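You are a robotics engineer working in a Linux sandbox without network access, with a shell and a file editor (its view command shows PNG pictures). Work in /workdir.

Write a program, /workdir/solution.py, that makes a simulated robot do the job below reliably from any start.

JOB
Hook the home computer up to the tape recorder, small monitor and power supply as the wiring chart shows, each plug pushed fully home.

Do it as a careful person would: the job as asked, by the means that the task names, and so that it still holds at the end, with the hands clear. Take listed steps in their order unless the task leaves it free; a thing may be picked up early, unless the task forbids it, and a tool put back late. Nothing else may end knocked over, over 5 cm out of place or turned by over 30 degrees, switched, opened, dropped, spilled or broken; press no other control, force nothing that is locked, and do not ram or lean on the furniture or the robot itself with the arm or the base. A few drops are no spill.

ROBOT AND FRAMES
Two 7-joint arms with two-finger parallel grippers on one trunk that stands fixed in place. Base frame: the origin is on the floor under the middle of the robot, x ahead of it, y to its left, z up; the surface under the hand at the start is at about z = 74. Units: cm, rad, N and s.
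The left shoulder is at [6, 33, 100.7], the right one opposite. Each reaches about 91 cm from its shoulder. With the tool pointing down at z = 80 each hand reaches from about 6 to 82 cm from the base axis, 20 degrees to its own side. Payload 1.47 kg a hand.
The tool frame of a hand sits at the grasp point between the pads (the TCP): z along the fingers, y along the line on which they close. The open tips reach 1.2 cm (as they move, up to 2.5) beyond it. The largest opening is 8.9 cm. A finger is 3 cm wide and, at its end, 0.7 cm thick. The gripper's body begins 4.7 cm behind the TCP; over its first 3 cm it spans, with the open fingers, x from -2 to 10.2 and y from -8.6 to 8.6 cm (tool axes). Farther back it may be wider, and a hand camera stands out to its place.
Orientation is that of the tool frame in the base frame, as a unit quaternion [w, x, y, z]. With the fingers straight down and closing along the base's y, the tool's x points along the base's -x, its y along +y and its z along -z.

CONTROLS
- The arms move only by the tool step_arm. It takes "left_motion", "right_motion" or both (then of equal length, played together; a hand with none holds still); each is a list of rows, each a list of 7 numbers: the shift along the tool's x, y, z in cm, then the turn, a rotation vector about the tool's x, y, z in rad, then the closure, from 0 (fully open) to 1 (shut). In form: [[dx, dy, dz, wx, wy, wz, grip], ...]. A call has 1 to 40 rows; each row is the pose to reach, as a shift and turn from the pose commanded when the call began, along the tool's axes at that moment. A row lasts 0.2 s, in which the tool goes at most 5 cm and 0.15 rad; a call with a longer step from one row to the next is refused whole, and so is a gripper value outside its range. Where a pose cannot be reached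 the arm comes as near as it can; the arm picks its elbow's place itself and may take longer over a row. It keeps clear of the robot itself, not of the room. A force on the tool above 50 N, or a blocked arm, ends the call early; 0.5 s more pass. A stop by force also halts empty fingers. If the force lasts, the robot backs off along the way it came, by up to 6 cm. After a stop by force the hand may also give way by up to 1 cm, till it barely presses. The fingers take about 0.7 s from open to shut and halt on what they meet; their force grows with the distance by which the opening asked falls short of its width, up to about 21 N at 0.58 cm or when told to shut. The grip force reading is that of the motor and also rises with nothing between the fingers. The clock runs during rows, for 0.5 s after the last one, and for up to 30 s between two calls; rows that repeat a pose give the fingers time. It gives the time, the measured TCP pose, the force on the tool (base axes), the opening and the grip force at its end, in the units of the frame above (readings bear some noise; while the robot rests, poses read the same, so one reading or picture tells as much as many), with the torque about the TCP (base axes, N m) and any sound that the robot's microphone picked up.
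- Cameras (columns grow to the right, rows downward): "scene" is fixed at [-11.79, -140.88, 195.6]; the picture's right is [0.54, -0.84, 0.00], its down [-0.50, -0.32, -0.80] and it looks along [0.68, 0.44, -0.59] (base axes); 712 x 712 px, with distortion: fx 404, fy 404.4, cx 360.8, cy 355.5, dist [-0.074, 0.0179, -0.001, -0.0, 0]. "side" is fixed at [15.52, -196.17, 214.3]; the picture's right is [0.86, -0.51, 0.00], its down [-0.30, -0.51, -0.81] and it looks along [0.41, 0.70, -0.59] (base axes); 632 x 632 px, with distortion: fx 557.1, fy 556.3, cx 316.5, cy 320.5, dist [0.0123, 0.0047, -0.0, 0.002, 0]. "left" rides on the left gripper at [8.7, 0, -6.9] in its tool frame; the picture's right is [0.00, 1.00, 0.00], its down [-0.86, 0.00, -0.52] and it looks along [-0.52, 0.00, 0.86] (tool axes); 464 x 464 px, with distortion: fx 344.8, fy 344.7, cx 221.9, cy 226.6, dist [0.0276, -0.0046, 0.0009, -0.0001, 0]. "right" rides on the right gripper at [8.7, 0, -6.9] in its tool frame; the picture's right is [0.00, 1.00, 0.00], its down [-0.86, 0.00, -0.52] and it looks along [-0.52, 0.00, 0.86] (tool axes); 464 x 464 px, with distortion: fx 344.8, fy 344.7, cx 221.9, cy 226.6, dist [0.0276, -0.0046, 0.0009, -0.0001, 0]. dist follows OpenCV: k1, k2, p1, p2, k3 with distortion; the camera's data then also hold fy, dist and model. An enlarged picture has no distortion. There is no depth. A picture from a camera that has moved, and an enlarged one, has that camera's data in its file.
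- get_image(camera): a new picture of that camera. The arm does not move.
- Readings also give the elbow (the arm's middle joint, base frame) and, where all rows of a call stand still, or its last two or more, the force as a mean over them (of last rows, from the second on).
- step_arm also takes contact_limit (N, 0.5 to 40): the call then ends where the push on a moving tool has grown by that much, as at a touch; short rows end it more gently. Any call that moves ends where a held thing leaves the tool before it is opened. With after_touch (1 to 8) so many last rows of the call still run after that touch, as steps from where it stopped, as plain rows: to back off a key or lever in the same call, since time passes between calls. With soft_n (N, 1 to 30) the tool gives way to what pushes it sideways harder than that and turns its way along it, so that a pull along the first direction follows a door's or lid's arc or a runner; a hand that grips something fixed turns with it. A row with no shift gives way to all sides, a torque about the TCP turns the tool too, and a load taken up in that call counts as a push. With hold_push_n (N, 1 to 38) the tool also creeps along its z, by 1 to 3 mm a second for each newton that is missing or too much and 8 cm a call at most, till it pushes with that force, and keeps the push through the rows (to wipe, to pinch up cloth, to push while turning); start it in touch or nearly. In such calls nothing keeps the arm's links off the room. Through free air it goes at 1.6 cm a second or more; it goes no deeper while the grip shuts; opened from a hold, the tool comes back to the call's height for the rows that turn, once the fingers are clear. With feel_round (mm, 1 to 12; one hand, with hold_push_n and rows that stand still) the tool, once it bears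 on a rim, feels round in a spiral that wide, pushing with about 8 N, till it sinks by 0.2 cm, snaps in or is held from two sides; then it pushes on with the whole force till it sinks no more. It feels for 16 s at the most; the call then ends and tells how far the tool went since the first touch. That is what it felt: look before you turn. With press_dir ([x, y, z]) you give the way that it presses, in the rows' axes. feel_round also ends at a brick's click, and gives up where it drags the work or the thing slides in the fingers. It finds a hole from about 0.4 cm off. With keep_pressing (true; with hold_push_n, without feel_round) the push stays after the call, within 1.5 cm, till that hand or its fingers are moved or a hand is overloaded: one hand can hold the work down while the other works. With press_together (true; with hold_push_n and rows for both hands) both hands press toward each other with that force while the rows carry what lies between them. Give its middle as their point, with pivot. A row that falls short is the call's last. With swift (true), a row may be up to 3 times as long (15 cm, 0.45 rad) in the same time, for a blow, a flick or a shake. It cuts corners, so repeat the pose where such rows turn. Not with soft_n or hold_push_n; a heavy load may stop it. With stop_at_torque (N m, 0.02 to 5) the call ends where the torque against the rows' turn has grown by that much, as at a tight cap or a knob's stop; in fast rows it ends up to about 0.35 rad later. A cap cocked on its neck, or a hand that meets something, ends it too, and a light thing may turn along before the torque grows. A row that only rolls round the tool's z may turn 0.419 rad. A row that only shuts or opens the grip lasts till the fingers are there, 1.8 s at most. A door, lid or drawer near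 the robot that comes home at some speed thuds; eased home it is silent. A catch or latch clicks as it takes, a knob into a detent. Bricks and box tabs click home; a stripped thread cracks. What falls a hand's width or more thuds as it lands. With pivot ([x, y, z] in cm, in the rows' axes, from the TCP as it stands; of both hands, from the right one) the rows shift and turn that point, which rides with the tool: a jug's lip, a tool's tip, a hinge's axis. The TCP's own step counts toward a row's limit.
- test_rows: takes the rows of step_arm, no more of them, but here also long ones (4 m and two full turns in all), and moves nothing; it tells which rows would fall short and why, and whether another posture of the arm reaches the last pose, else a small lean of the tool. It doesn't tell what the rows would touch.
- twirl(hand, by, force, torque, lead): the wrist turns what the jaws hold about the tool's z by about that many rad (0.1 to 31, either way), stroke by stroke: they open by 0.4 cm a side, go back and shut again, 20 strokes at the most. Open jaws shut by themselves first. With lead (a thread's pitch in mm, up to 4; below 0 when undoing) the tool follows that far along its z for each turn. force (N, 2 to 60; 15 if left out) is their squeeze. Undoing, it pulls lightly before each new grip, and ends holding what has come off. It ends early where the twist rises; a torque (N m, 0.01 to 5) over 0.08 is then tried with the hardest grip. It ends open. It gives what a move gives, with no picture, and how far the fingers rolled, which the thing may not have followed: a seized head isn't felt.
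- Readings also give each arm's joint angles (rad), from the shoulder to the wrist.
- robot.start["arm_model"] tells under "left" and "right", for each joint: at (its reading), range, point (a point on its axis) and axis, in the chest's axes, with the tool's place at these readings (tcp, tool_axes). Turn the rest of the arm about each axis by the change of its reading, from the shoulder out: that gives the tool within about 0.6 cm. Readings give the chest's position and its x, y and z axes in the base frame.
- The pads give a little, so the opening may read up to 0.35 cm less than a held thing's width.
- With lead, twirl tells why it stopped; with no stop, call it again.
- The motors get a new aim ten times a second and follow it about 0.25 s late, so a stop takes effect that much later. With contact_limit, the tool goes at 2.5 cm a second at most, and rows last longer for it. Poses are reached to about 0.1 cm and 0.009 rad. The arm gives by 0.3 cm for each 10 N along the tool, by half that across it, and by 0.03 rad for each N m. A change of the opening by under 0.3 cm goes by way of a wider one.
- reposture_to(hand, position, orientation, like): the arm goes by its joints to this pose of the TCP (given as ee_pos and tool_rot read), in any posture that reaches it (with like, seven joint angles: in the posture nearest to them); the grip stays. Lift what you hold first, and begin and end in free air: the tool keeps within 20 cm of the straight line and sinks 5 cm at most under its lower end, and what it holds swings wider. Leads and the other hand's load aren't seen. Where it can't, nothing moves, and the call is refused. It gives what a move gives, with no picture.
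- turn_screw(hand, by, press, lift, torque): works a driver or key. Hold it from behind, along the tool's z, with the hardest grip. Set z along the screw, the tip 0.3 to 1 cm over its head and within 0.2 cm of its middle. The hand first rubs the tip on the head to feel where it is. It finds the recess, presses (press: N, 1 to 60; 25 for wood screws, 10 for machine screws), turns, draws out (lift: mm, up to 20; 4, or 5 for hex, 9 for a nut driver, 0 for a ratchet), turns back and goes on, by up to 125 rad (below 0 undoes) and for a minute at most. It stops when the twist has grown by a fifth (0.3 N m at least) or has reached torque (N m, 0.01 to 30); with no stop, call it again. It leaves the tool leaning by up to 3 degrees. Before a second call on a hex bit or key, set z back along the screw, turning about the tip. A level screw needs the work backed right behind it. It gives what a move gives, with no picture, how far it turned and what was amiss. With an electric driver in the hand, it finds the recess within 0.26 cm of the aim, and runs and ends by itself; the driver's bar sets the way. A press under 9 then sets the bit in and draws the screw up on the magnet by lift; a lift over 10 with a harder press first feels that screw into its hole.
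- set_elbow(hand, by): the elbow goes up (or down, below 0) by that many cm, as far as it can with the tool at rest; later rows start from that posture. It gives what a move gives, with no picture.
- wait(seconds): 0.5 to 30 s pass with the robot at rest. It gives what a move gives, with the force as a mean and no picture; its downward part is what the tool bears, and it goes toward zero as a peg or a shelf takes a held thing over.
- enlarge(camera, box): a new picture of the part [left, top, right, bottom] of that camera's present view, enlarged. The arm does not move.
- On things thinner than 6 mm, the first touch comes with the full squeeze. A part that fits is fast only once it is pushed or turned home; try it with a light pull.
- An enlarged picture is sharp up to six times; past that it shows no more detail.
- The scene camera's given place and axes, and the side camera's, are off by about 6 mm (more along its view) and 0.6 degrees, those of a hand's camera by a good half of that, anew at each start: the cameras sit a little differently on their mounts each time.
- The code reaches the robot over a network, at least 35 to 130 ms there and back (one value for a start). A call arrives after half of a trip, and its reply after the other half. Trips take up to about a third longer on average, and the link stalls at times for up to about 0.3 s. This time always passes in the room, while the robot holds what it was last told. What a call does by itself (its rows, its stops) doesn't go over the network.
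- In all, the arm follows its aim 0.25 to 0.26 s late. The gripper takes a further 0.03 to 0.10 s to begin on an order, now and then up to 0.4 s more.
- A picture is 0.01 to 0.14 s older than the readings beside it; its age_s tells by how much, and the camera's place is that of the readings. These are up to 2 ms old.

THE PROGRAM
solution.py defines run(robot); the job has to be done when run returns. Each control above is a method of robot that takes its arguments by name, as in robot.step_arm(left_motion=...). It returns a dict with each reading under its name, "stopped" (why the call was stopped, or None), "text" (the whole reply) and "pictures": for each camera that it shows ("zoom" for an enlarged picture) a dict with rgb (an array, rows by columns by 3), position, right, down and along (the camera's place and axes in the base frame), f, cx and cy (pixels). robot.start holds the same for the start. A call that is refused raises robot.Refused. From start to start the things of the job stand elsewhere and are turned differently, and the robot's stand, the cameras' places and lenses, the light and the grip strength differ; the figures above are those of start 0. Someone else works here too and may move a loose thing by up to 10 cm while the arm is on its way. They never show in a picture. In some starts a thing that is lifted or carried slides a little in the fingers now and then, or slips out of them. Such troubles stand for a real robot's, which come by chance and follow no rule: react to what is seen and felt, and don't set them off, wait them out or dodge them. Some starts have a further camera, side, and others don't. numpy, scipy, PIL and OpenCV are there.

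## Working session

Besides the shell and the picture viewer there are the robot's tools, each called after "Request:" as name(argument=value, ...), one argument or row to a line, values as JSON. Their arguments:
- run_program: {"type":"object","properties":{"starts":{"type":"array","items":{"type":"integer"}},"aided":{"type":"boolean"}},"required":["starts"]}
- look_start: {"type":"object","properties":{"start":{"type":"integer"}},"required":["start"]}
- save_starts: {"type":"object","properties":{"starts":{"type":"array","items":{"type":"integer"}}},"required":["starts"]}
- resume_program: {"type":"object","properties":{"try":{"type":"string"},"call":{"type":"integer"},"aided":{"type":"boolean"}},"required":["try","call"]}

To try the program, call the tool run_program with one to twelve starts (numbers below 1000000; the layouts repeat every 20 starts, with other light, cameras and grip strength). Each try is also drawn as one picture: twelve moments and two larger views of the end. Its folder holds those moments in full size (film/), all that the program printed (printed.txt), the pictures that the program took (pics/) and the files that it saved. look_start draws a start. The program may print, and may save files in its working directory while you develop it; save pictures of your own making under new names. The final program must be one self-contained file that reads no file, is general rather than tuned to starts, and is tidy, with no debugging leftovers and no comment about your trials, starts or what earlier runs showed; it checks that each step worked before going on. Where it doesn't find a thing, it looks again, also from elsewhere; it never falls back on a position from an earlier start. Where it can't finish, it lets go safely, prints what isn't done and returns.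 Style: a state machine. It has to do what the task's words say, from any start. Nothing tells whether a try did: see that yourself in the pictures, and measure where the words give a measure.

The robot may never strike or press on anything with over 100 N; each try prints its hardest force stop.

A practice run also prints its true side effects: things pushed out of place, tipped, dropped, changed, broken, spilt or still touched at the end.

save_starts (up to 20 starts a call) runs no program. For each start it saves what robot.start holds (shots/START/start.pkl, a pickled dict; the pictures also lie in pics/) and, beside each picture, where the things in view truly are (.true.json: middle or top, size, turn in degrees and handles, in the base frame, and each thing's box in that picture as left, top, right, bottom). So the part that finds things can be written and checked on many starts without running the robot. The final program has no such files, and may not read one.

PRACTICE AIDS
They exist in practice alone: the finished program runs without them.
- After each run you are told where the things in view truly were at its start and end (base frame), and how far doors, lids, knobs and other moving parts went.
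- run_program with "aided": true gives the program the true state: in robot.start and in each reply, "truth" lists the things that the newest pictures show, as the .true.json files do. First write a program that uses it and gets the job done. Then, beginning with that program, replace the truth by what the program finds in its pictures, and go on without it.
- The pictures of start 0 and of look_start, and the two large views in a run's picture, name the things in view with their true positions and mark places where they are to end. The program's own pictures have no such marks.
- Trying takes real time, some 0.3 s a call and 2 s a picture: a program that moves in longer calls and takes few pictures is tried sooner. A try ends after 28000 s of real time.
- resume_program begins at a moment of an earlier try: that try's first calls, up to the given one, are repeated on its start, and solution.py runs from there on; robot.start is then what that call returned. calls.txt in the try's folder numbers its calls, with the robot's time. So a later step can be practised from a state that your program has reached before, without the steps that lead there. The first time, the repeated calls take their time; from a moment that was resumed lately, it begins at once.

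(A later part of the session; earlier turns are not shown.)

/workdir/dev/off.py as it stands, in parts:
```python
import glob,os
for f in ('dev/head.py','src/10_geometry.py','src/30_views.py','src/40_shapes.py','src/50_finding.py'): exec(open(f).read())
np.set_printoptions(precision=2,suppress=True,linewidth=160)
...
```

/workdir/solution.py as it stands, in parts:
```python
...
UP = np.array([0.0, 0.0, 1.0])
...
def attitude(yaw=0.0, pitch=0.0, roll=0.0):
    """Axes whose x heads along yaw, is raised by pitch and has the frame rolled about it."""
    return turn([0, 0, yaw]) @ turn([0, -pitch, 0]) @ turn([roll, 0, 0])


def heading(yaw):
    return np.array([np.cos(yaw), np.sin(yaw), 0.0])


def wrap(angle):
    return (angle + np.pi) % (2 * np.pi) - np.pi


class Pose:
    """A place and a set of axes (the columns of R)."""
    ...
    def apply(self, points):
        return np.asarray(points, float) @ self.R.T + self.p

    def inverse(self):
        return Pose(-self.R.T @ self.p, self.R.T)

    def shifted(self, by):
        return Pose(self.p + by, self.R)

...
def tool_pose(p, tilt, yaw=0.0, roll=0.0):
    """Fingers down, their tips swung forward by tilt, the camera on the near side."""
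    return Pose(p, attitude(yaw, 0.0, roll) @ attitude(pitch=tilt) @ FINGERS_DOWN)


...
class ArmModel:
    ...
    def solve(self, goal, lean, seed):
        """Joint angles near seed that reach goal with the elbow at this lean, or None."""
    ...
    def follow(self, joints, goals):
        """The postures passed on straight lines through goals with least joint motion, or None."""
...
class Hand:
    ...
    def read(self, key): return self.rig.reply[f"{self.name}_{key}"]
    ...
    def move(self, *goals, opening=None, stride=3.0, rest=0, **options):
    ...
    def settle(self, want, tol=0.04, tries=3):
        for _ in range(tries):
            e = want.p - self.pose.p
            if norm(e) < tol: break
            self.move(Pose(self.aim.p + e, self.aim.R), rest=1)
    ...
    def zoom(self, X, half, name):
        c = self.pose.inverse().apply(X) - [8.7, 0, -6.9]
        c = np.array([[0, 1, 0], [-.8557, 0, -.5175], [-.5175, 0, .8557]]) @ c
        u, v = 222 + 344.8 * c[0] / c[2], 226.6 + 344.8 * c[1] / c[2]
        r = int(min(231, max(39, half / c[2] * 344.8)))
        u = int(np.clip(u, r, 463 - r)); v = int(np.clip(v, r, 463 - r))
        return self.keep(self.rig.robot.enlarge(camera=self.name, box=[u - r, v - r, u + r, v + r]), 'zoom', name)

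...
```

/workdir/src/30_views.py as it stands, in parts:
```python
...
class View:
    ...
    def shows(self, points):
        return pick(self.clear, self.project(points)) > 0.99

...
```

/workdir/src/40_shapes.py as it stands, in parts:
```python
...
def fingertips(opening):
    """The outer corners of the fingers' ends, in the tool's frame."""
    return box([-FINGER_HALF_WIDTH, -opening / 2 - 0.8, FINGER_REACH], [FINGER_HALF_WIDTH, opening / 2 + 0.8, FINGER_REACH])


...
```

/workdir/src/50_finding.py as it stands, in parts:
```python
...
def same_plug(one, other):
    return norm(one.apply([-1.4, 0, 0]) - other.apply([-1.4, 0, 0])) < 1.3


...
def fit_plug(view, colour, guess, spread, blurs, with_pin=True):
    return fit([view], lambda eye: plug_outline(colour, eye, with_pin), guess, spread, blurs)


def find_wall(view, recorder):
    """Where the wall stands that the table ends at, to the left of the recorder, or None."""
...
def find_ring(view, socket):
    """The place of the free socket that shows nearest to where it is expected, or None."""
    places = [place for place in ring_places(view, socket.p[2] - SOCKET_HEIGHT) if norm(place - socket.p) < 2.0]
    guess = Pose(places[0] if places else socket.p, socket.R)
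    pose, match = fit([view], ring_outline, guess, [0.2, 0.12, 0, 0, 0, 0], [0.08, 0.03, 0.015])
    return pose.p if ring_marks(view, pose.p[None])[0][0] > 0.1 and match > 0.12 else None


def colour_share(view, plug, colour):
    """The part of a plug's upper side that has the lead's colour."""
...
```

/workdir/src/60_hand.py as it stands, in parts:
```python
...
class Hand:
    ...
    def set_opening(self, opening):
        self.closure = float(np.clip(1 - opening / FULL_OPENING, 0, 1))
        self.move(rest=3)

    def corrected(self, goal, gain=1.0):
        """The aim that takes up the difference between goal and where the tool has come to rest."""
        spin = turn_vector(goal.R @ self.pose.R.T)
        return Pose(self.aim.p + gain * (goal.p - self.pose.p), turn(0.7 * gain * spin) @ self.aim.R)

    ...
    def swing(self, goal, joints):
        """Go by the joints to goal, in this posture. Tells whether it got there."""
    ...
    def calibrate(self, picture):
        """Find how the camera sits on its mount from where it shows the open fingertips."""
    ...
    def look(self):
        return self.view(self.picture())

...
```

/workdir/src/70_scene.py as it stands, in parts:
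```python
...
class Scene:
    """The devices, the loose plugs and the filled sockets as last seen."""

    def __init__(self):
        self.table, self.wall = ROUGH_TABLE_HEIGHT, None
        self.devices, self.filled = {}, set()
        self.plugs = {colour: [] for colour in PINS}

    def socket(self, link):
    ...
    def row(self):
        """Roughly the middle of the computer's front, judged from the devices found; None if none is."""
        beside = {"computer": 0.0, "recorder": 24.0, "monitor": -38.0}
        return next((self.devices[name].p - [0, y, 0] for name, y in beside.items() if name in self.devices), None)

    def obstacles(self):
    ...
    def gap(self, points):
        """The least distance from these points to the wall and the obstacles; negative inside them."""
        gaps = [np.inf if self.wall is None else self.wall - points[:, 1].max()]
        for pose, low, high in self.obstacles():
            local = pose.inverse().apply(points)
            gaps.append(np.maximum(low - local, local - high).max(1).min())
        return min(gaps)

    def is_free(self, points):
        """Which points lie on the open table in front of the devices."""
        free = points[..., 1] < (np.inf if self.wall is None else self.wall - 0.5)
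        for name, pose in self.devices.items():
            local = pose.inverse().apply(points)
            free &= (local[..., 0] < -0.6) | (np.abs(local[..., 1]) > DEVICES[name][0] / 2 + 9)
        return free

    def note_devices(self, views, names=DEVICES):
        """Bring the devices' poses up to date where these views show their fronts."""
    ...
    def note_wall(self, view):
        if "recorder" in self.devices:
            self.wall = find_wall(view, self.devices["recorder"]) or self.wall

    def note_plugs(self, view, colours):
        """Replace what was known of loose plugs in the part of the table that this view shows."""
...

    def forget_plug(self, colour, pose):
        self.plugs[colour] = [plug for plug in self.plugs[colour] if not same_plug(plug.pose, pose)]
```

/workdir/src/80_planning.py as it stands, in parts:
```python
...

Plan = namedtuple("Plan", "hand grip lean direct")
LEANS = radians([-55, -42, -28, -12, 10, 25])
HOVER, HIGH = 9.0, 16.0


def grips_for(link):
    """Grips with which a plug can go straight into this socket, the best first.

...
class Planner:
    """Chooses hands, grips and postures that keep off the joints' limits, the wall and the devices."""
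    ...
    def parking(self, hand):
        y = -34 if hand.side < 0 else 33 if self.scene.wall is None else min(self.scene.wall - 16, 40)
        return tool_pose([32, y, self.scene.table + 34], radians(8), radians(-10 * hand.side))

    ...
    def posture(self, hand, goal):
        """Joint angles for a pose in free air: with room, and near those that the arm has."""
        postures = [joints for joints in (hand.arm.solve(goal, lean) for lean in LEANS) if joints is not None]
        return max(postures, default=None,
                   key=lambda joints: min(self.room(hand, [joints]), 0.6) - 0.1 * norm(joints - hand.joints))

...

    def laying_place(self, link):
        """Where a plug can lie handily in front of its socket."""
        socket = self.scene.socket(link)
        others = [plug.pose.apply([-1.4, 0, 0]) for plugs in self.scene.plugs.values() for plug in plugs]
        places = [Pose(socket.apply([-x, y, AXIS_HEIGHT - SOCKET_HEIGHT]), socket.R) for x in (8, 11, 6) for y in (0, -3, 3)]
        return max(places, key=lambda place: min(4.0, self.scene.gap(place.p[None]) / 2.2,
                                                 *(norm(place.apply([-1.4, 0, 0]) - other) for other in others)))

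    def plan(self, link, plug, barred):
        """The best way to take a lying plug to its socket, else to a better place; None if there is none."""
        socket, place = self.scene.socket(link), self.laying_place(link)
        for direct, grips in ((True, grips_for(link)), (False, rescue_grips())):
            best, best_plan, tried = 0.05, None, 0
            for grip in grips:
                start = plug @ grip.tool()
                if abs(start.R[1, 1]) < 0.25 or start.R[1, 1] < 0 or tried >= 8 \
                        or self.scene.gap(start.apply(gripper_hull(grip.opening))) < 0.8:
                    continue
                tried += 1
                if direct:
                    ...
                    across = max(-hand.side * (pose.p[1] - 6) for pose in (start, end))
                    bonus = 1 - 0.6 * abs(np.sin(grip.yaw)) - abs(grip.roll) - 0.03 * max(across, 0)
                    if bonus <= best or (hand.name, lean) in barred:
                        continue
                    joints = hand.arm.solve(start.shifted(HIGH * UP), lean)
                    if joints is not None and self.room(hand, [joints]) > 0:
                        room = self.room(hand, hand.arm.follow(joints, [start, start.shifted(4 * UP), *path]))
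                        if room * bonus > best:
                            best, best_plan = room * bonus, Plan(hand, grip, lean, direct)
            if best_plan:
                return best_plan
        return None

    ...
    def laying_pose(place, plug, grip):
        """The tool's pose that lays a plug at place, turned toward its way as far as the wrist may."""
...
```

View /workdir/runs/007_start17/film.png

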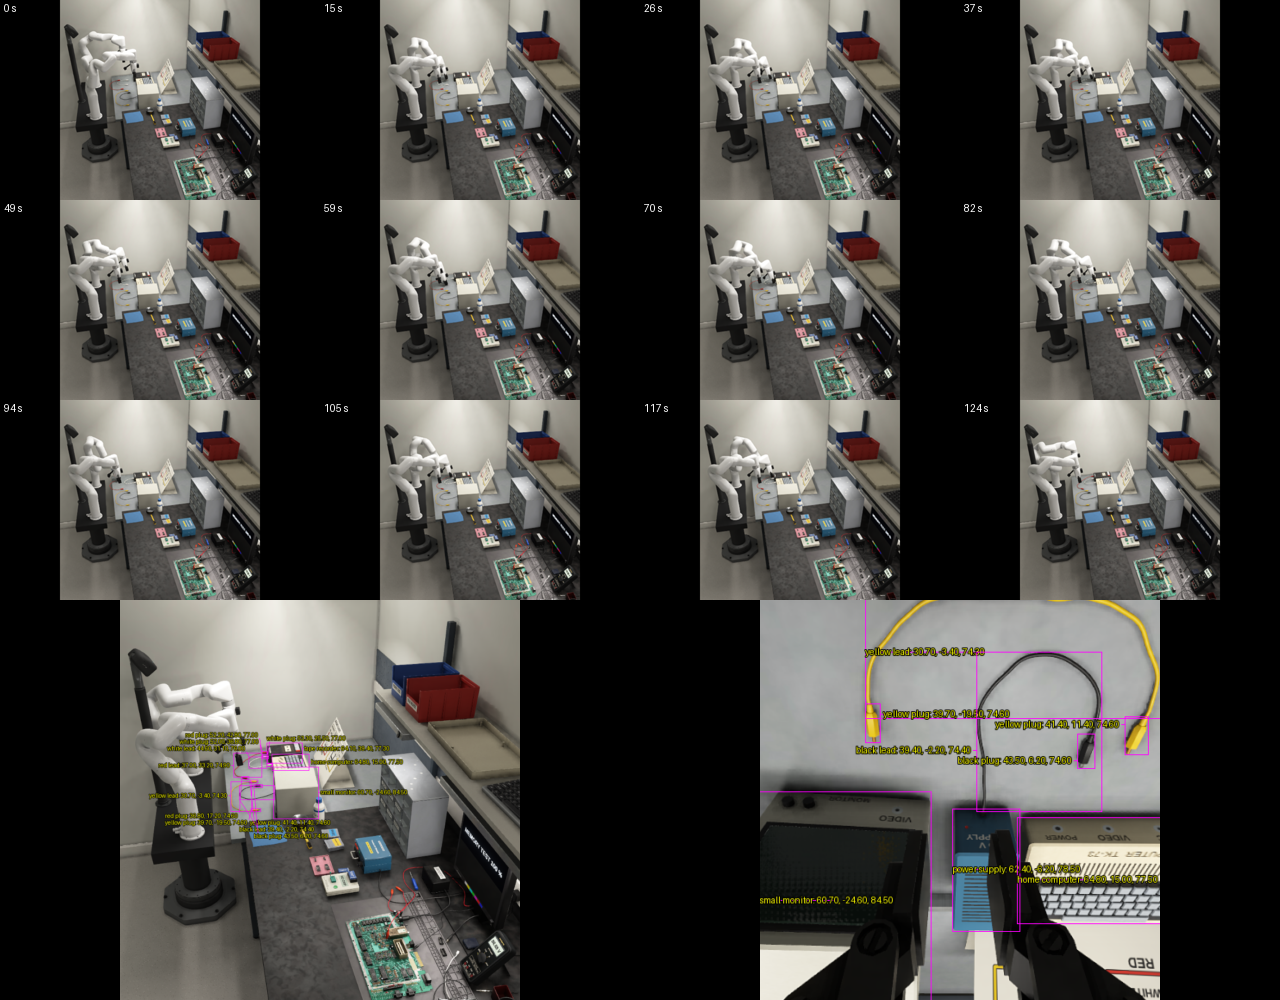

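```bash
cd /workdir && cat > src/90_job.py <<'EOF'
# --------------------------------------------------------------------------- the job

class State(Enum):
    FIRST_LOOK = auto()
    SURVEY = auto()
    TOUCH_TABLE = auto()
    CHOOSE = auto()
    APPROACH = auto()
    GRASP = auto()
    CARRY = auto()
    AIM = auto()
    PUSH = auto()
    RELEASE = auto()
    VERIFY = auto()
    LAY_DOWN = auto()
    FINAL_CHECK = auto()
    FINISH = auto()
    DONE = auto()


MOST_ATTEMPTS = 10
MOST_CARRIES = 3
SEARCH_OFFSETS = [(0, 0), (0, 0.2), (0, -0.2), (0.2, 0), (-0.2, 0), (0, 0.4), (0, -0.4)]


class Job:
    """The state machine. Each state is the method of its name, and returns the state to follow."""

    def __init__(self, robot):
        self.readings = dict(robot.start)
        self.hands = [Hand(robot, name, self.readings) for name in ("left", "right")]
        self.scene = Scene(ROUGH_TABLE_HEIGHT)
        self.planner = Planner(self.scene, self.hands)
        self.table_touched = False
        self.attempts, self.barred, self.final_checks = Counter(), set(), 0
        self.link = self.plan = self.plug = self.held = self.held_as_seen = None
        self.seated, self.snapped, self.carries = False, False, 0

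    def run(self):
        state = State.FIRST_LOOK
        while state is not State.DONE:
            try:
                state = getattr(self, state.name.lower())()
            except self.hands[0].robot.Refused as refusal:
                print(f"A call was refused: {refusal}")
                state = State.DONE if state is State.FINISH else State.FINISH

    # ---- helpers

    @property
    def hand(self):
        return self.plan.hand

    @property
    def holding(self):
        return self.hand.closure == 1 and 1.1 < self.hand.opening < 1.6

    def open_links(self):
        return [link for link in CHART if link not in self.scene.filled and self.attempts[link] < MOST_ATTEMPTS]

    def known(self, links):
        """Whether all devices have been found, and enough loose plugs for these links."""
        needed = Counter(link.colour for link in links)
        return len(self.scene.devices) == len(DEVICES) and all(len(self.scene.plugs[c]) >= n for c, n in needed.items())

    def rise(self, hand):
        """Draw a low hand up and back from the devices."""
        missing = self.scene.table + HIGH - 1 - hand.aim.p[2]
        if missing > 0:
            lifted = hand.aim.shifted(min(missing, 5) * UP)
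            hand.move(lifted, hand.aim.shifted([-3 if hand.aim.p[0] > 36 else 0, 0, missing + 1]), stride=2.0)

    def travel(self, hand, goal, joints=None):
        """Take an empty hand through free air to goal. Tells whether it got there."""
        self.rise(hand)
        joints = self.planner.posture(hand, goal) if joints is None else joints
        route = None if joints is None else self.planner.route(hand, goal, joints)
        return route is not None and all(hand.swing(*stop) for stop in route)

    def park(self, hand):
        place = self.planner.parking(hand)
        return norm(hand.pose.p - place.p) < 3 or self.travel(hand, place)

    def look_round(self, rounds):
        """Visit viewpoints along the row, and give the views from each: the whole, and two halves enlarged."""
        for back, tilt, aside in VIEWPOINTS[:rounds]:
            for hand, y in zip((self.hands[0], self.hands[1], self.hands[1]), (23, -15, -35)):
                row = self.scene.row()
                place = [max(32, row[0] - back), min(row[1] + y + aside, self.scene.wall - 15), self.scene.table + 26]
                other = self.planner.other(hand)
                if abs(other.pose.p[1] - place[1]) < 28:
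                    self.park(other)
                if not self.travel(hand, tool_pose(place, radians(tilt))):
                    continue
                if hand.opening < FULL_OPENING - 0.1:
                    hand.set_opening(FULL_OPENING)
                picture = hand.picture()
                hand.calibrate(picture)
                halves = [hand.zoom([row[0] - 2, place[1] + dy, self.scene.table + SOCKET_HEIGHT], 13) for dy in (10, -10)]
                yield hand, [hand.view(picture), *halves]

    def fit_held(self, view, guess):
        """The held plug's pose in the tool's frame; the pads leave it free only in their own plane."""
        tool = self.hand.pose
        pose, match = fit_plug(view, self.link.colour, tool @ guess, [0.15, 0, 0, 0, 0, 0], [0.06, 0.025])
        return tool.inverse() @ pose, match

    def let_go(self):
        self.hand.set_opening(self.plan.grip.opening)

    # ---- states

    def first_look(self):
        """Take a rough idea of the row from the pictures given at the start."""
        for hand in self.hands:
            picture = self.readings["pictures"][hand.name]
            hand.calibrate(picture)
            view = hand.view(picture)
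            self.scene.note_devices([view])
            self.scene.note_wall(view)
        return State.SURVEY

    def survey(self):
        """Look from one place after another till the devices and the plugs still needed are found."""
        links = self.open_links()
        for count, (_, views) in enumerate(self.look_round(len(VIEWPOINTS)), 1):
            self.scene.note_devices(views)
            self.scene.note_wall(views[0])
            self.scene.note_plugs(views[0], {link.colour for link in links})
            if self.known(links) and (self.table_touched or count >= 3):
                break
        if "computer" not in self.scene.devices:
            return State.FINISH
        return State.CHOOSE if self.table_touched else State.TOUCH_TABLE

    def touch_table(self):
        """Feel the table's height, on which all that the cameras tell depends."""
        self.table_touched, hand, heights = True, self.hands[1], []
        hand.set_opening(0)
        for place in self.planner.bare_places()[:3]:
            down = tool_pose(place + (FINGER_REACH + 0.3) * UP, radians(14))
            if not self.travel(hand, down.shifted(HIGH * UP)):
                continue
            if hand.move(down.shifted(1.2 * UP), guard=8):
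                hand.move(down.shifted(-2 * UP), stride=0.15, guard=4)
            heights.append(hand.pose.apply(fingertips(0))[:, 2].min())
            if abs(heights[-1] - self.scene.table) < 0.2:
                break
        self.rise(hand)
        if heights and abs(min(heights) - self.scene.table) > 0.2:
            self.scene.reset(min(heights))
            return State.SURVEY
        return State.CHOOSE

    def choose(self):
        """Take the next link of the chart, and the loose plug that suits it."""
        links = self.open_links()
        if not links:
            return State.FINAL_CHECK
        link = min(links, key=lambda link: (link.label == "POWER", 2 * self.attempts[link] // MOST_ATTEMPTS))
        if link != self.link:
            self.barred.clear()
        self.link, self.seated, self.carries = link, False, 0
        self.attempts[link] += 1
        self.plug = self.scene.plug_for(link, [other for other in links if other.colour == link.colour])
        if self.plug is None:
            self.attempts[link] += 2
            return State.SURVEY
        self.plan = self.planner.plan(link, self.plug, self.barred)
        if self.plan is None:
            self.barred.clear()
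            self.scene.forget_plug(link.colour, self.plug)
            return State.CHOOSE
        return State.APPROACH

    def approach(self):
        """Come over the plug, and see that it still lies where it was."""
        hand, grip, colour = self.hand, self.plan.grip, self.link.colour
        goal = self.plug @ grip.tool()
        high = goal.shifted(HIGH * UP)
        self.park(self.planner.other(hand))
        self.rise(hand)
        if abs(hand.opening - grip.opening) > 0.2:
            hand.set_opening(grip.opening)
        if not self.travel(hand, high, hand.arm.solve(high, self.plan.lean)):
            self.barred.add((hand.name, self.plan.lean))
            return State.CHOOSE
        hand.move(goal.shifted(HOVER * UP), rest=1)
        view = hand.look()
        self.scene.note_devices([view])
        self.scene.note_plugs(view, [colour])
        for seen in self.scene.plugs[colour]:
            if same_plug(seen.pose, self.plug) and abs(wrap(seen.pose.yaw - self.plug.yaw)) < radians(15):
                self.plug = seen.pose
                return State.GRASP
        return State.CHOOSE

    def grasp(self):
        """Measure the plug from close by, go down round it and shut the fingers."""
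        hand, grip, colour = self.hand, self.plan.grip, self.link.colour
        if not self.seated:
            hand.move((self.plug @ grip.tool()).shifted(2.5 * UP), rest=1, guard=8)
            view = hand.zoom(self.plug.apply([-1.2, 0, 0]), 3.2)
            self.scene.forget_plug(colour, self.plug)
            self.plug, match = fit_plug(view, colour, self.plug, [0.2, 0.15, 0, 0.06, 0, 0], [0.1, 0.04, 0.02])
            if match < 0.17 or colour_share(view, self.plug, colour) < 0.5:
                return self.look_again()
        goal = self.plug @ grip.tool()
        if hand.move(goal.shifted(1.5 * UP), goal, stride=0.6, rest=1, guard=6):
            hand.settle(goal, 0.1)
        if hand.pose.p[2] - goal.p[2] < 0.45:
            hand.set_opening(0)
        if not self.holding:
            self.barred.add(grip)
            self.let_go()
            return self.look_again()
        lying, nominal = hand.pose.inverse() @ self.plug, grip.held()
        middle = lying.apply([-1.4, 0, 0]) * [1, 0, 1]
        self.held = Pose(middle + 1.4 * nominal.R[:, 0], nominal.R)
        if self.seated:
            return State.PUSH
        if not self.plan.direct:
            return State.LAY_DOWN
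        self.held_as_seen, _ = self.fit_held(hand.zoom(self.plug.apply([-0.6, 0, 0]), 2.6), self.held)
        return State.CARRY

    def look_again(self):
        """Rise, and see how the plugs of the present colour lie now."""
        self.rise(self.hand)
        view = self.hand.look()
        self.scene.note_devices([view])
        self.scene.note_plugs(view, [self.link.colour])
        return State.CHOOSE

    def carry(self):
        """Bring the plug to just before and below its socket, where the camera shows both."""
        hand, socket = self.hand, self.scene.socket(self.link)
        self.carries += 1
        home = socket @ self.held.inverse()
        standoff = home.shifted(-(PINS[self.link.colour][0] + 1.5) * socket.R[:, 0] - 0.7 * UP)
        height = home.p[2] + 2.5
        above = standoff.shifted(-2.5 * socket.R[:, 0] + (height - standoff.p[2]) * UP)
        arrived = hand.move(hand.aim.shifted((height - hand.aim.p[2]) * UP), above, stride=1.0, rest=1, guard=10)
        if arrived and self.holding:
            self.scene.note_devices([hand.look()], [self.link.device])
            moved = norm(self.scene.socket(self.link).p - socket.p) > 0.8
            if moved and self.carries < MOST_CARRIES:
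                return State.CARRY
            arrived = not moved and hand.move(standoff, stride=0.7, rest=1, guard=6)
        if not self.holding:
            self.let_go()
            return self.look_again()
        return State.AIM if arrived else State.LAY_DOWN

    def aim(self):
        """Measure where the socket is, and check that the plug has not slid in the fingers."""
        hand, socket = self.hand, self.scene.socket(self.link)
        view = hand.zoom((socket.p + (hand.pose @ self.held).apply([-2, 0, 0])) / 2, 3.4)
        held, match = self.fit_held(view, self.held_as_seen)
        if match < 0.12 or norm(held.p - self.held_as_seen.p) > 0.15:
            return State.LAY_DOWN
        ring = find_ring(view, socket)
        if ring is None:
            del self.scene.devices[self.link.device]
            return State.LAY_DOWN
        self.scene.shift(self.link.device, ring - socket.p)
        return State.PUSH

    def push(self):
        """Push the plug in; where its pin meets the rim, draw back and try a little to one side."""
        hand, socket = self.hand, self.scene.socket(self.link)
        if self.seated:
            self.press(hand.pose.shifted(socket.R[:, 0] * ((socket.p - self.plug.p) @ socket.R[:, 0])))
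            return State.RELEASE
        home = socket @ self.held.inverse()
        for left, up in SEARCH_OFFSETS:
            end = home.shifted(socket.R @ [0, left, up])
            start = end.shifted(-(PINS[self.link.colour][0] + 0.3) * socket.R[:, 0])
            hand.move(start, stride=0.5, rest=1)
            hand.settle(start, 0.06)
            entered = self.press(end)
            if not self.holding:
                self.let_go()
                return self.look_again()
            if entered:
                return State.RELEASE
            hand.move(hand.pose.shifted(-0.5 * socket.R[:, 0]))
        return State.LAY_DOWN

    def press(self, end):
        """Advance by small steps toward end, held to the line but giving way to what guides the pin.

        Tells whether the pin went in. A device may slide till the rail behind it takes the push.
        """
        hand, axes, pin = self.hand, self.scene.socket(self.link).R, PINS[self.link.colour][0]
        snapped_at = None
        for _ in range(30):
            along = (hand.pose.p - end.p) @ axes[:, 0]
            hand.move(hand.corrected(end.shifted(along * axes[:, 0]), 0.9).shifted(0.25 * axes[:, 0]), rest=2)
            depth, force = pin + (hand.pose.p - end.p) @ axes[:, 0], hand.force @ axes
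            if snapped_at is None and "snap" in self.readings["text"]:
                snapped_at = depth
            self.snapped = snapped_at is not None
            if not self.holding or (not self.snapped and -force[0] > 7 and depth < 0.3):
                return False
            if -force[0] > (15 if self.snapped else 22) or depth > (snapped_at + 0.45 if self.snapped else pin + 3):
                break
            end = end.shifted(axes @ (np.where(np.abs(force) > 2, force, 0) * [0, 0.015, 0.015]))
        return True

    def release(self):
        """Ease off the push, open, and lift the fingers clear of the plug."""
        hand, socket = self.hand, self.scene.socket(self.link)
        axis = socket.R[:, 0]
        hand.move(hand.pose, rest=1)
        self.plug = Pose((hand.pose @ self.held).p, socket.R)
        self.scene.shift(self.link.device, axis * max(0.0, (self.plug.p - socket.p) @ axis))
        self.let_go()
        hand.move(hand.aim.shifted(-0.6 * axis), hand.aim.shifted(-0.6 * axis + 5 * UP), stride=1.5, rest=1)
        return State.VERIFY

    def verify(self):
        """See that the plug sits in the socket, and that no gap is left before its body."""
        hand, link = self.hand, self.link
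        self.scene.filled.add(link)
        self.scene.note_devices([hand.look()], [link.device])
        socket = self.scene.socket(link)
        plug = seated_plug(hand.zoom(socket.apply([-1.2, 0, 0]), 3.2), socket, link.colour)
        if plug is not None and (socket.p - plug.p) @ socket.R[:, 0] < (0.45 if self.snapped else 0.2):
            print(f"The {link.colour} plug is in the {link.device}'s {link.label} socket.")
            return State.CHOOSE
        self.scene.filled.remove(link)
        self.attempts[link] += 1
        if plug is None or self.attempts[link] > MOST_ATTEMPTS:
            return self.look_again()
        self.plug, self.seated = plug, True
        return State.GRASP

    def lay_down(self):
        """Lay the held plug on the open table, to take it anew."""
        hand = self.hand
        goal = self.planner.laying_pose(self.plan.place, self.plug, self.plan.grip)
        height = self.scene.table + 8 - hand.aim.p[2]
        back = hand.aim.shifted(-0.5 * heading(self.plan.place.yaw))
        hand.move(back, back.shifted(height * UP), goal.shifted(4 * UP), goal.shifted(0.8 * UP), stride=1.0, guard=10)
        hand.move(Pose([*hand.aim.p[:2], goal.p[2]], hand.aim.R), stride=0.3, guard=4)
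        self.let_go()
        return self.look_again()

    def final_check(self):
        """Look along the row once more, and take up again any link whose plug is not in its socket."""
        self.final_checks += 1
        present = set()
        for hand, views in self.look_round(1):
            self.scene.note_devices(views)
            for link in self.scene.filled - present:
                socket = self.scene.socket(link)
                if views[0].shows(socket.apply([[0, 0, 0], [-3, 0, 0]])).all() \
                        and seated_plug(hand.zoom(socket.apply([-1.2, 0, 0]), 3.2), socket, link.colour) is not None:
                    present.add(link)
            if present == self.scene.filled:
                return State.FINISH
        self.scene.filled = present
        return State.CHOOSE if self.final_checks < 3 else State.FINISH

    def finish(self):
        """Let go, take the hands away, and tell what is left undone."""
        missing = [link for link in CHART if link not in self.scene.filled]
        for link in missing:
            print(f"Not done: the {link.colour} plug into the {link.device}'s {link.label} socket.")
        if not missing:
            print("All plugs are home.")
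        for hand in self.hands:
            if hand.closure == 1:
                hand.set_opening(3.0)
            self.rise(hand)
        return State.DONE


def run(robot):
    Job(robot).run()
EOF
python3 - <<'EOF'
import re
def sub(f,a,b):
    s=open(f).read(); assert s.count(a)==1,(f,a,s.count(a)); open(f,'w').write(s.replace(a,b))
f='src/70_scene.py'
sub(f,'''    def __init__(self):
        self.table, self.wall = ROUGH_TABLE_HEIGHT, None
        self.devices, self.filled = {}, set()
        self.plugs = {colour: [] for colour in PINS}
''','''    def __init__(self, table):
        self.table, self.seen_wall = table, None
        self.devices, self.filled = {}, set()
        self.plugs = {colour: [] for colour in PINS}

    def reset(self, table):
        """Take a new height of the table; the plugs have to be found again."""
        for name in self.devices:
            self.shift(name, (table - self.table) * UP)
        self.table, self.plugs = table, {colour: [] for colour in PINS}

    def shift(self, name, by):
        self.devices[name] = self.devices[name].shifted(by)

    @property
    def wall(self):
        """Where the wall on the left stands. Till it is seen, it is taken to be close."""
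        if self.seen_wall is not None:
            return self.seen_wall
        return self.row()[1] + 39
''')
sub(f,'''        """Roughly the middle of the computer's front, judged from the devices found; None if none is."""
        beside = {"computer": 0.0, "recorder": 24.0, "monitor": -38.0}
        return next((self.devices[name].p - [0, y, 0] for name, y in beside.items() if name in self.devices), None)
''','''        """Roughly the middle of the computer's front; with no device found, the middle of the work area."""
        beside = {"computer": 0.0, "recorder": 24.0, "monitor": -38.0}
        places = (self.devices[name].p - [0, y, 0] for name, y in beside.items() if name in self.devices)
        return next(places, np.r_[np.mean(WORK_AREA, 0), self.table])
''')
sub(f,'gaps = [np.inf if self.wall is None else self.wall - points[:, 1].max()]','gaps = [self.wall - points[:, 1].max()]')
sub(f,'free = points[..., 1] < (np.inf if self.wall is None else self.wall - 0.5)','free = points[..., 1] < self.wall - 0.5')
sub(f,'self.wall = find_wall(view, self.devices["recorder"]) or self.wall','self.seen_wall = find_wall(view, self.devices["recorder"]) or self.seen_wall')
sub(f,'''    def forget_plug(''','''    def plug_for(self, link, links):
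        """The loose plug for one of the links of a lead, so chosen that the lead does not cross itself."""
        plugs = [plug.pose for plug in self.plugs[link.colour][:len(links)]]
        if not plugs or any(other.device not in self.devices for other in links):
            return None
        if len(plugs) == 1:
            return plugs[0]
        leftmost = max(links, key=lambda other: self.socket(other).p[1])
        return (max if link == leftmost else min)(plugs, key=lambda plug: plug.p[1])

    def forget_plug(''')
f='src/80_planning.py'
sub(f,'Plan = namedtuple("Plan", "hand grip lean direct")','Plan = namedtuple("Plan", "hand grip lean direct place")')
sub(f,'HOVER, HIGH = 9.0, 16.0\n','HOVER, HIGH = 9.0, 16.0\n\n# Rounds of looking along the row: how far back from it, the hand\'s tilt in degrees, how far aside.\nVIEWPOINTS = [(24, 12, 0), (24, -6, 0), (14, 4, -9), (34, 14, 7)]\n')
sub(f,'y = -34 if hand.side < 0 else 33 if self.scene.wall is None else min(self.scene.wall - 16, 40)','y = -34 if hand.side < 0 else min(self.scene.wall - 16, 40)')
sub(f,'Plan(hand, grip, lean, direct)','Plan(hand, grip, lean, direct, place)')
sub(f,'if abs(start.R[1, 1]) < 0.25 or start.R[1, 1] < 0 or tried >= 8 \\','if grip in barred or start.R[1, 1] < 0.25 or tried >= 8 \\')
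sub(f,'''    def laying_place(self, link):
        """Where a plug can lie handily in front of its socket."""
        socket = self.scene.socket(link)
        others = [plug.pose.apply([-1.4, 0, 0]) for plugs in self.scene.plugs.values() for plug in plugs]
        places = [Pose(socket.apply([-x, y, AXIS_HEIGHT - SOCKET_HEIGHT]), socket.R) for x in (8, 11, 6) for y in (0, -3, 3)]
        return max(places, key=lambda place: min(4.0, self.scene.gap(place.p[None]) / 2.2,
                                                 *(norm(place.apply([-1.4, 0, 0]) - other) for other in others)))
''','''    def elbow_room(self, point, but=None):
        """The distance from a point on the table to the nearest loose plug, but for one; 4 at most."""
        plugs = [plug.pose for plugs in self.scene.plugs.values() for plug in plugs if plug.pose is not but]
        return min([4.0] + [norm(plug.apply([x, 0, 0]) - point) for plug in plugs for x in (0, -3, -6)])

    def bare_places(self):
        """Places on the table close before the computer, those far from the plugs first."""
        places = self.scene.devices["computer"].apply([[-5.5, y, 0] for y in (-7, -13, -1, -10, -4, 2)])
        return sorted(places, key=lambda place: -self.elbow_room(place))

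    def laying_place(self, link, plug):
        """Where a plug can lie handily in front of its socket."""
        socket = self.scene.socket(link)
        places = [Pose(socket.apply([-x, y, AXIS_HEIGHT - SOCKET_HEIGHT]), socket.R) for x in (8, 11, 6) for y in (0, -3, 3)]
        return max(places, key=lambda place: min(self.scene.gap(place.p[None]) / 1.8,
                                                 self.elbow_room(place.apply([-1.4, 0, 0]), plug)))
''')
sub(f,'self.laying_place(link)\n','self.laying_place(link, plug)\n')
f='src/50_finding.py'
s=open(f).read().rstrip('\n')+'''


def seated_plug(view, socket, colour):
    """The pose of the plug of this colour that sticks in a socket, home or not, or None."""
    fits = [fit_plug(view, colour, socket.shifted(-out * socket.R[:, 0]), [0.25, 0.12, 0, 0.02, 0, 0],
                     [0.08, 0.03], with_pin=False) for out in (0.0, 0.7)]
    pose, match = max(fits, key=lambda found: found[1])
    return pose if match > 0.15 and colour_share(view, pose, colour) > 0.5 else None


'''
open(f,'w').write(s)
EOF
cat > dev/footer.py <<'EOF'


# ---- DEV ONLY
import pickle as _pk, time as _tm, os as _os, traceback as _tb
np.set_printoptions(precision=2, suppress=True, linewidth=200)
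_D = {'truth': {}, 'n': 0, 'calls': 0, 'job': None}
_NAMES = {'recorder': 'tape recorder', 'computer': 'home computer', 'monitor': 'small monitor'}
class _Spy:
    def __init__(self, robot):
        self._r = robot; self.Refused = robot.Refused; self.start = dict(robot.start); self._note(self.start)
    def _note(self, rep):
        by = {}
        for t in rep.get('truth') or []: by.setdefault(t['name'], []).append(t)
        _D['now'] = rep.get('truth')
        for k, v in by.items(): _D['truth'][k] = v
    def __getattr__(self, name):
        f = getattr(self._r, name)
        def g(**kw):
            _D['calls'] += 1
            try: rep = f(**kw)
            except self.Refused as e:
                print('   REFUSED', name, str(e)[:300]); raise
            self._note(rep)
            extra = [l for l in rep['text'].split('\n') if l and not l.startswith(('left', 'right', 'chest', 'clock', 'truth'))]
            if name in ('step_arm', 'reposture_to'):
                h = kw.get('hand') or ('left' if 'left_motion' in kw else 'right')
                print('   #%d %s %s %s p %s F %s w %.2f/%.0f %s %s' % (_D['calls'], name[:4], h[0], len(kw.get(h + '_motion', [])) or np.round(rep[h + '_joint angles'], 1), np.array(rep[h + '_ee_pos']), np.array(rep[h + '_ft_force']), rep[h + '_grip_width'], rep[h + '_gripper_force'], rep['stopped'] or '', extra or ''))
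            return rep
        return g
def _tplugs(col):
    return [Pose(np.array(t['centre']) + heading(radians(t['yaw'] + 90)) * (3.8 - t['size'][2] / 2), attitude(radians(t['yaw'] + 90), radians(90 - t['tilt']))) for t in _D['truth'].get(col + ' plug', [])]
def _tdev(n):
    for t in _D['truth'].get(_NAMES[n], []):
        yw = radians(t['yaw'] + 90)
        return Pose(np.array([*t['centre'][:2], 74.]) - heading(yw) * (t['size'][1] / 2 - (0.7 if n == 'monitor' else 0)), attitude(yw))
def _fmt(P, T=None):
    if P is None: return 'None'
    s = '%s %.1f' % (P.p, np.degrees(P.yaw))
    if isinstance(T, list): T = min(T, key=lambda t: norm(t.p - P.p), default=None)
    if T is not None: s += ' (err %s %.1f%s)' % (T.inverse().apply(P.p), np.degrees(wrap(P.yaw - T.yaw)), ' tp %.0f' % np.degrees(T.pitch) if abs(T.pitch) > 0.01 else '')
    return s
def _wrap(owner, name, after):
    g = globals() if owner is None else None
    f = g[name] if g else getattr(owner, name)
    def w(*a, **k):
        t = _tm.process_time(); r = f(*a, **k); after(r, _tm.process_time() - t, *a, **k); return r
    if g: g[name] = w
    else: setattr(owner, name, w)
def _keep(view, dt, hand, picture):
    j = _D['job']
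    with open('v%03d.pkl' % _D['n'], 'wb') as f:
        _pk.dump(dict(pic={k: v for k, v in picture.items()}, hand=hand.name, tool=(hand.pose.p, hand.pose.R), mount=(hand.mount_error.p, hand.mount_error.R), opening=hand.opening,
                      truth=_D['truth'], state=_D.get('state'), link=j and j.link and tuple(j.link), call=_D['calls'],
                      held=j and j.held and (j.held.p, j.held.R), plug=j and j.plug and (j.plug.p, j.plug.R),
                      devices=j and {k: (v.p, v.R) for k, v in j.scene.devices.items()}, filled=j and [tuple(l) for l in j.scene.filled]), f)
    print('   view v%03d' % _D['n'], hand.name[0], 'f %.0f' % view.focal); _D['n'] += 1
_wrap(Hand, 'view', _keep)
_wrap(Hand, 'calibrate', lambda r, dt, h, p: print('   calib', h.name, r, h.mount_error.p))
_wrap(Scene, 'note_devices', lambda r, dt, s, *a: print('   devices %.1fs' % dt, '; '.join(n[:3] + ' ' + _fmt(p, _tdev(n)) for n, p in s.devices.items())))
_wrap(Scene, 'note_wall', lambda r, dt, s, *a: print('   wall', s.seen_wall))
_wrap(Scene, 'note_plugs', lambda r, dt, s, v, cols: [print('   plugs %.1fs' % dt, c, '; '.join(_fmt(p.pose, _tplugs(c)) + ' q%.2f' % p.quality for p in s.plugs[c])) for c in sorted(cols)])
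_wrap(Planner, 'plan', lambda r, dt, *a: print('   plan %.1fs' % dt, r and (r.hand.name, np.degrees(r.grip[:3]).round(), r.grip[3:], round(np.degrees(r.lean)), r.direct)))
_wrap(Planner, 'route', lambda r, dt, s, h, g, j: (r is None or len(r) > 1) and print('   route', h.name, g.p, r and len(r)))
_wrap(None, 'fit_plug', lambda r, dt, v, c, g, sp, bl, **k: (bl[0] != 0.12) and print('   fit_plug', _fmt(r[0], _tplugs(c)), 'm %.2f' % r[1], 'shift', g.inverse().apply(r[0].p), 'share %.2f' % colour_share(v, r[0], c)))
def _ring(r, dt, v, s):
    l = _D['job'].link; T = _tdev(l.device)
    print('   ring', r, r is not None and s.inverse().apply(r), 'true err', T and r is not None and T.inverse().apply(r) - [0, SOCKETS[l.device][l.label], 3])
_wrap(None, 'find_ring', _ring)
def _state(name):
    f = getattr(Job, name)
    def w(self):
        _D['job'] = self; _D['state'] = name
        print(name.upper(), self.link and '/'.join(self.link), 'call', _D['calls'], 't %.0f' % self.readings['clock'], 'rt %.0f' % (_tm.time() - _D['t0']))
        r = f(self)
        if name in ('aim', 'grasp') and self.held is not None: print('   held', _fmt(self.hand.pose @ self.held, _tplugs(self.link.colour)))
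        if name == 'verify' and _tdev(self.link.device):
            S = _tdev(self.link.device) @ Pose([0, SOCKETS[self.link.device][self.link.label], 3], np.eye(3))
            print('   TRUE gap', [S.inverse().apply(p.p) for p in _tplugs(self.link.colour) if norm(p.p - S.p) < 4], 'snap', self.snapped)
        return r
    setattr(Job, name, w)
for _s in State:
    if _s is not State.DONE: _state(_s.name.lower())
_run = run
def run(robot):
    _D['t0'] = _tm.time()
    _run(_Spy(robot))
    print('END calls', _D['calls'], 'rt %.0f' % (_tm.time() - _D['t0']))
EOF
cat > mk.sh <<'EOF'
#!/bin/bash
cd /workdir
python3 - "$@" <<'PY'
import glob,sys
s='\n\n\n'.join(open(f).read().strip('\n') for f in sorted(glob.glob('src/*.py')))+'\n'
open('final.py','w').write(s)
if 'final' not in sys.argv: s+=open('dev/footer.py').read()
open('solution.py','w').write(s)
compile(s,'solution.py','exec'); print(len(s.split('\n')),'lines')
PY
EOF
chmod +x mk.sh && ./mk.sh && python3 -c "import solution"
```

```text
1464 lines
```

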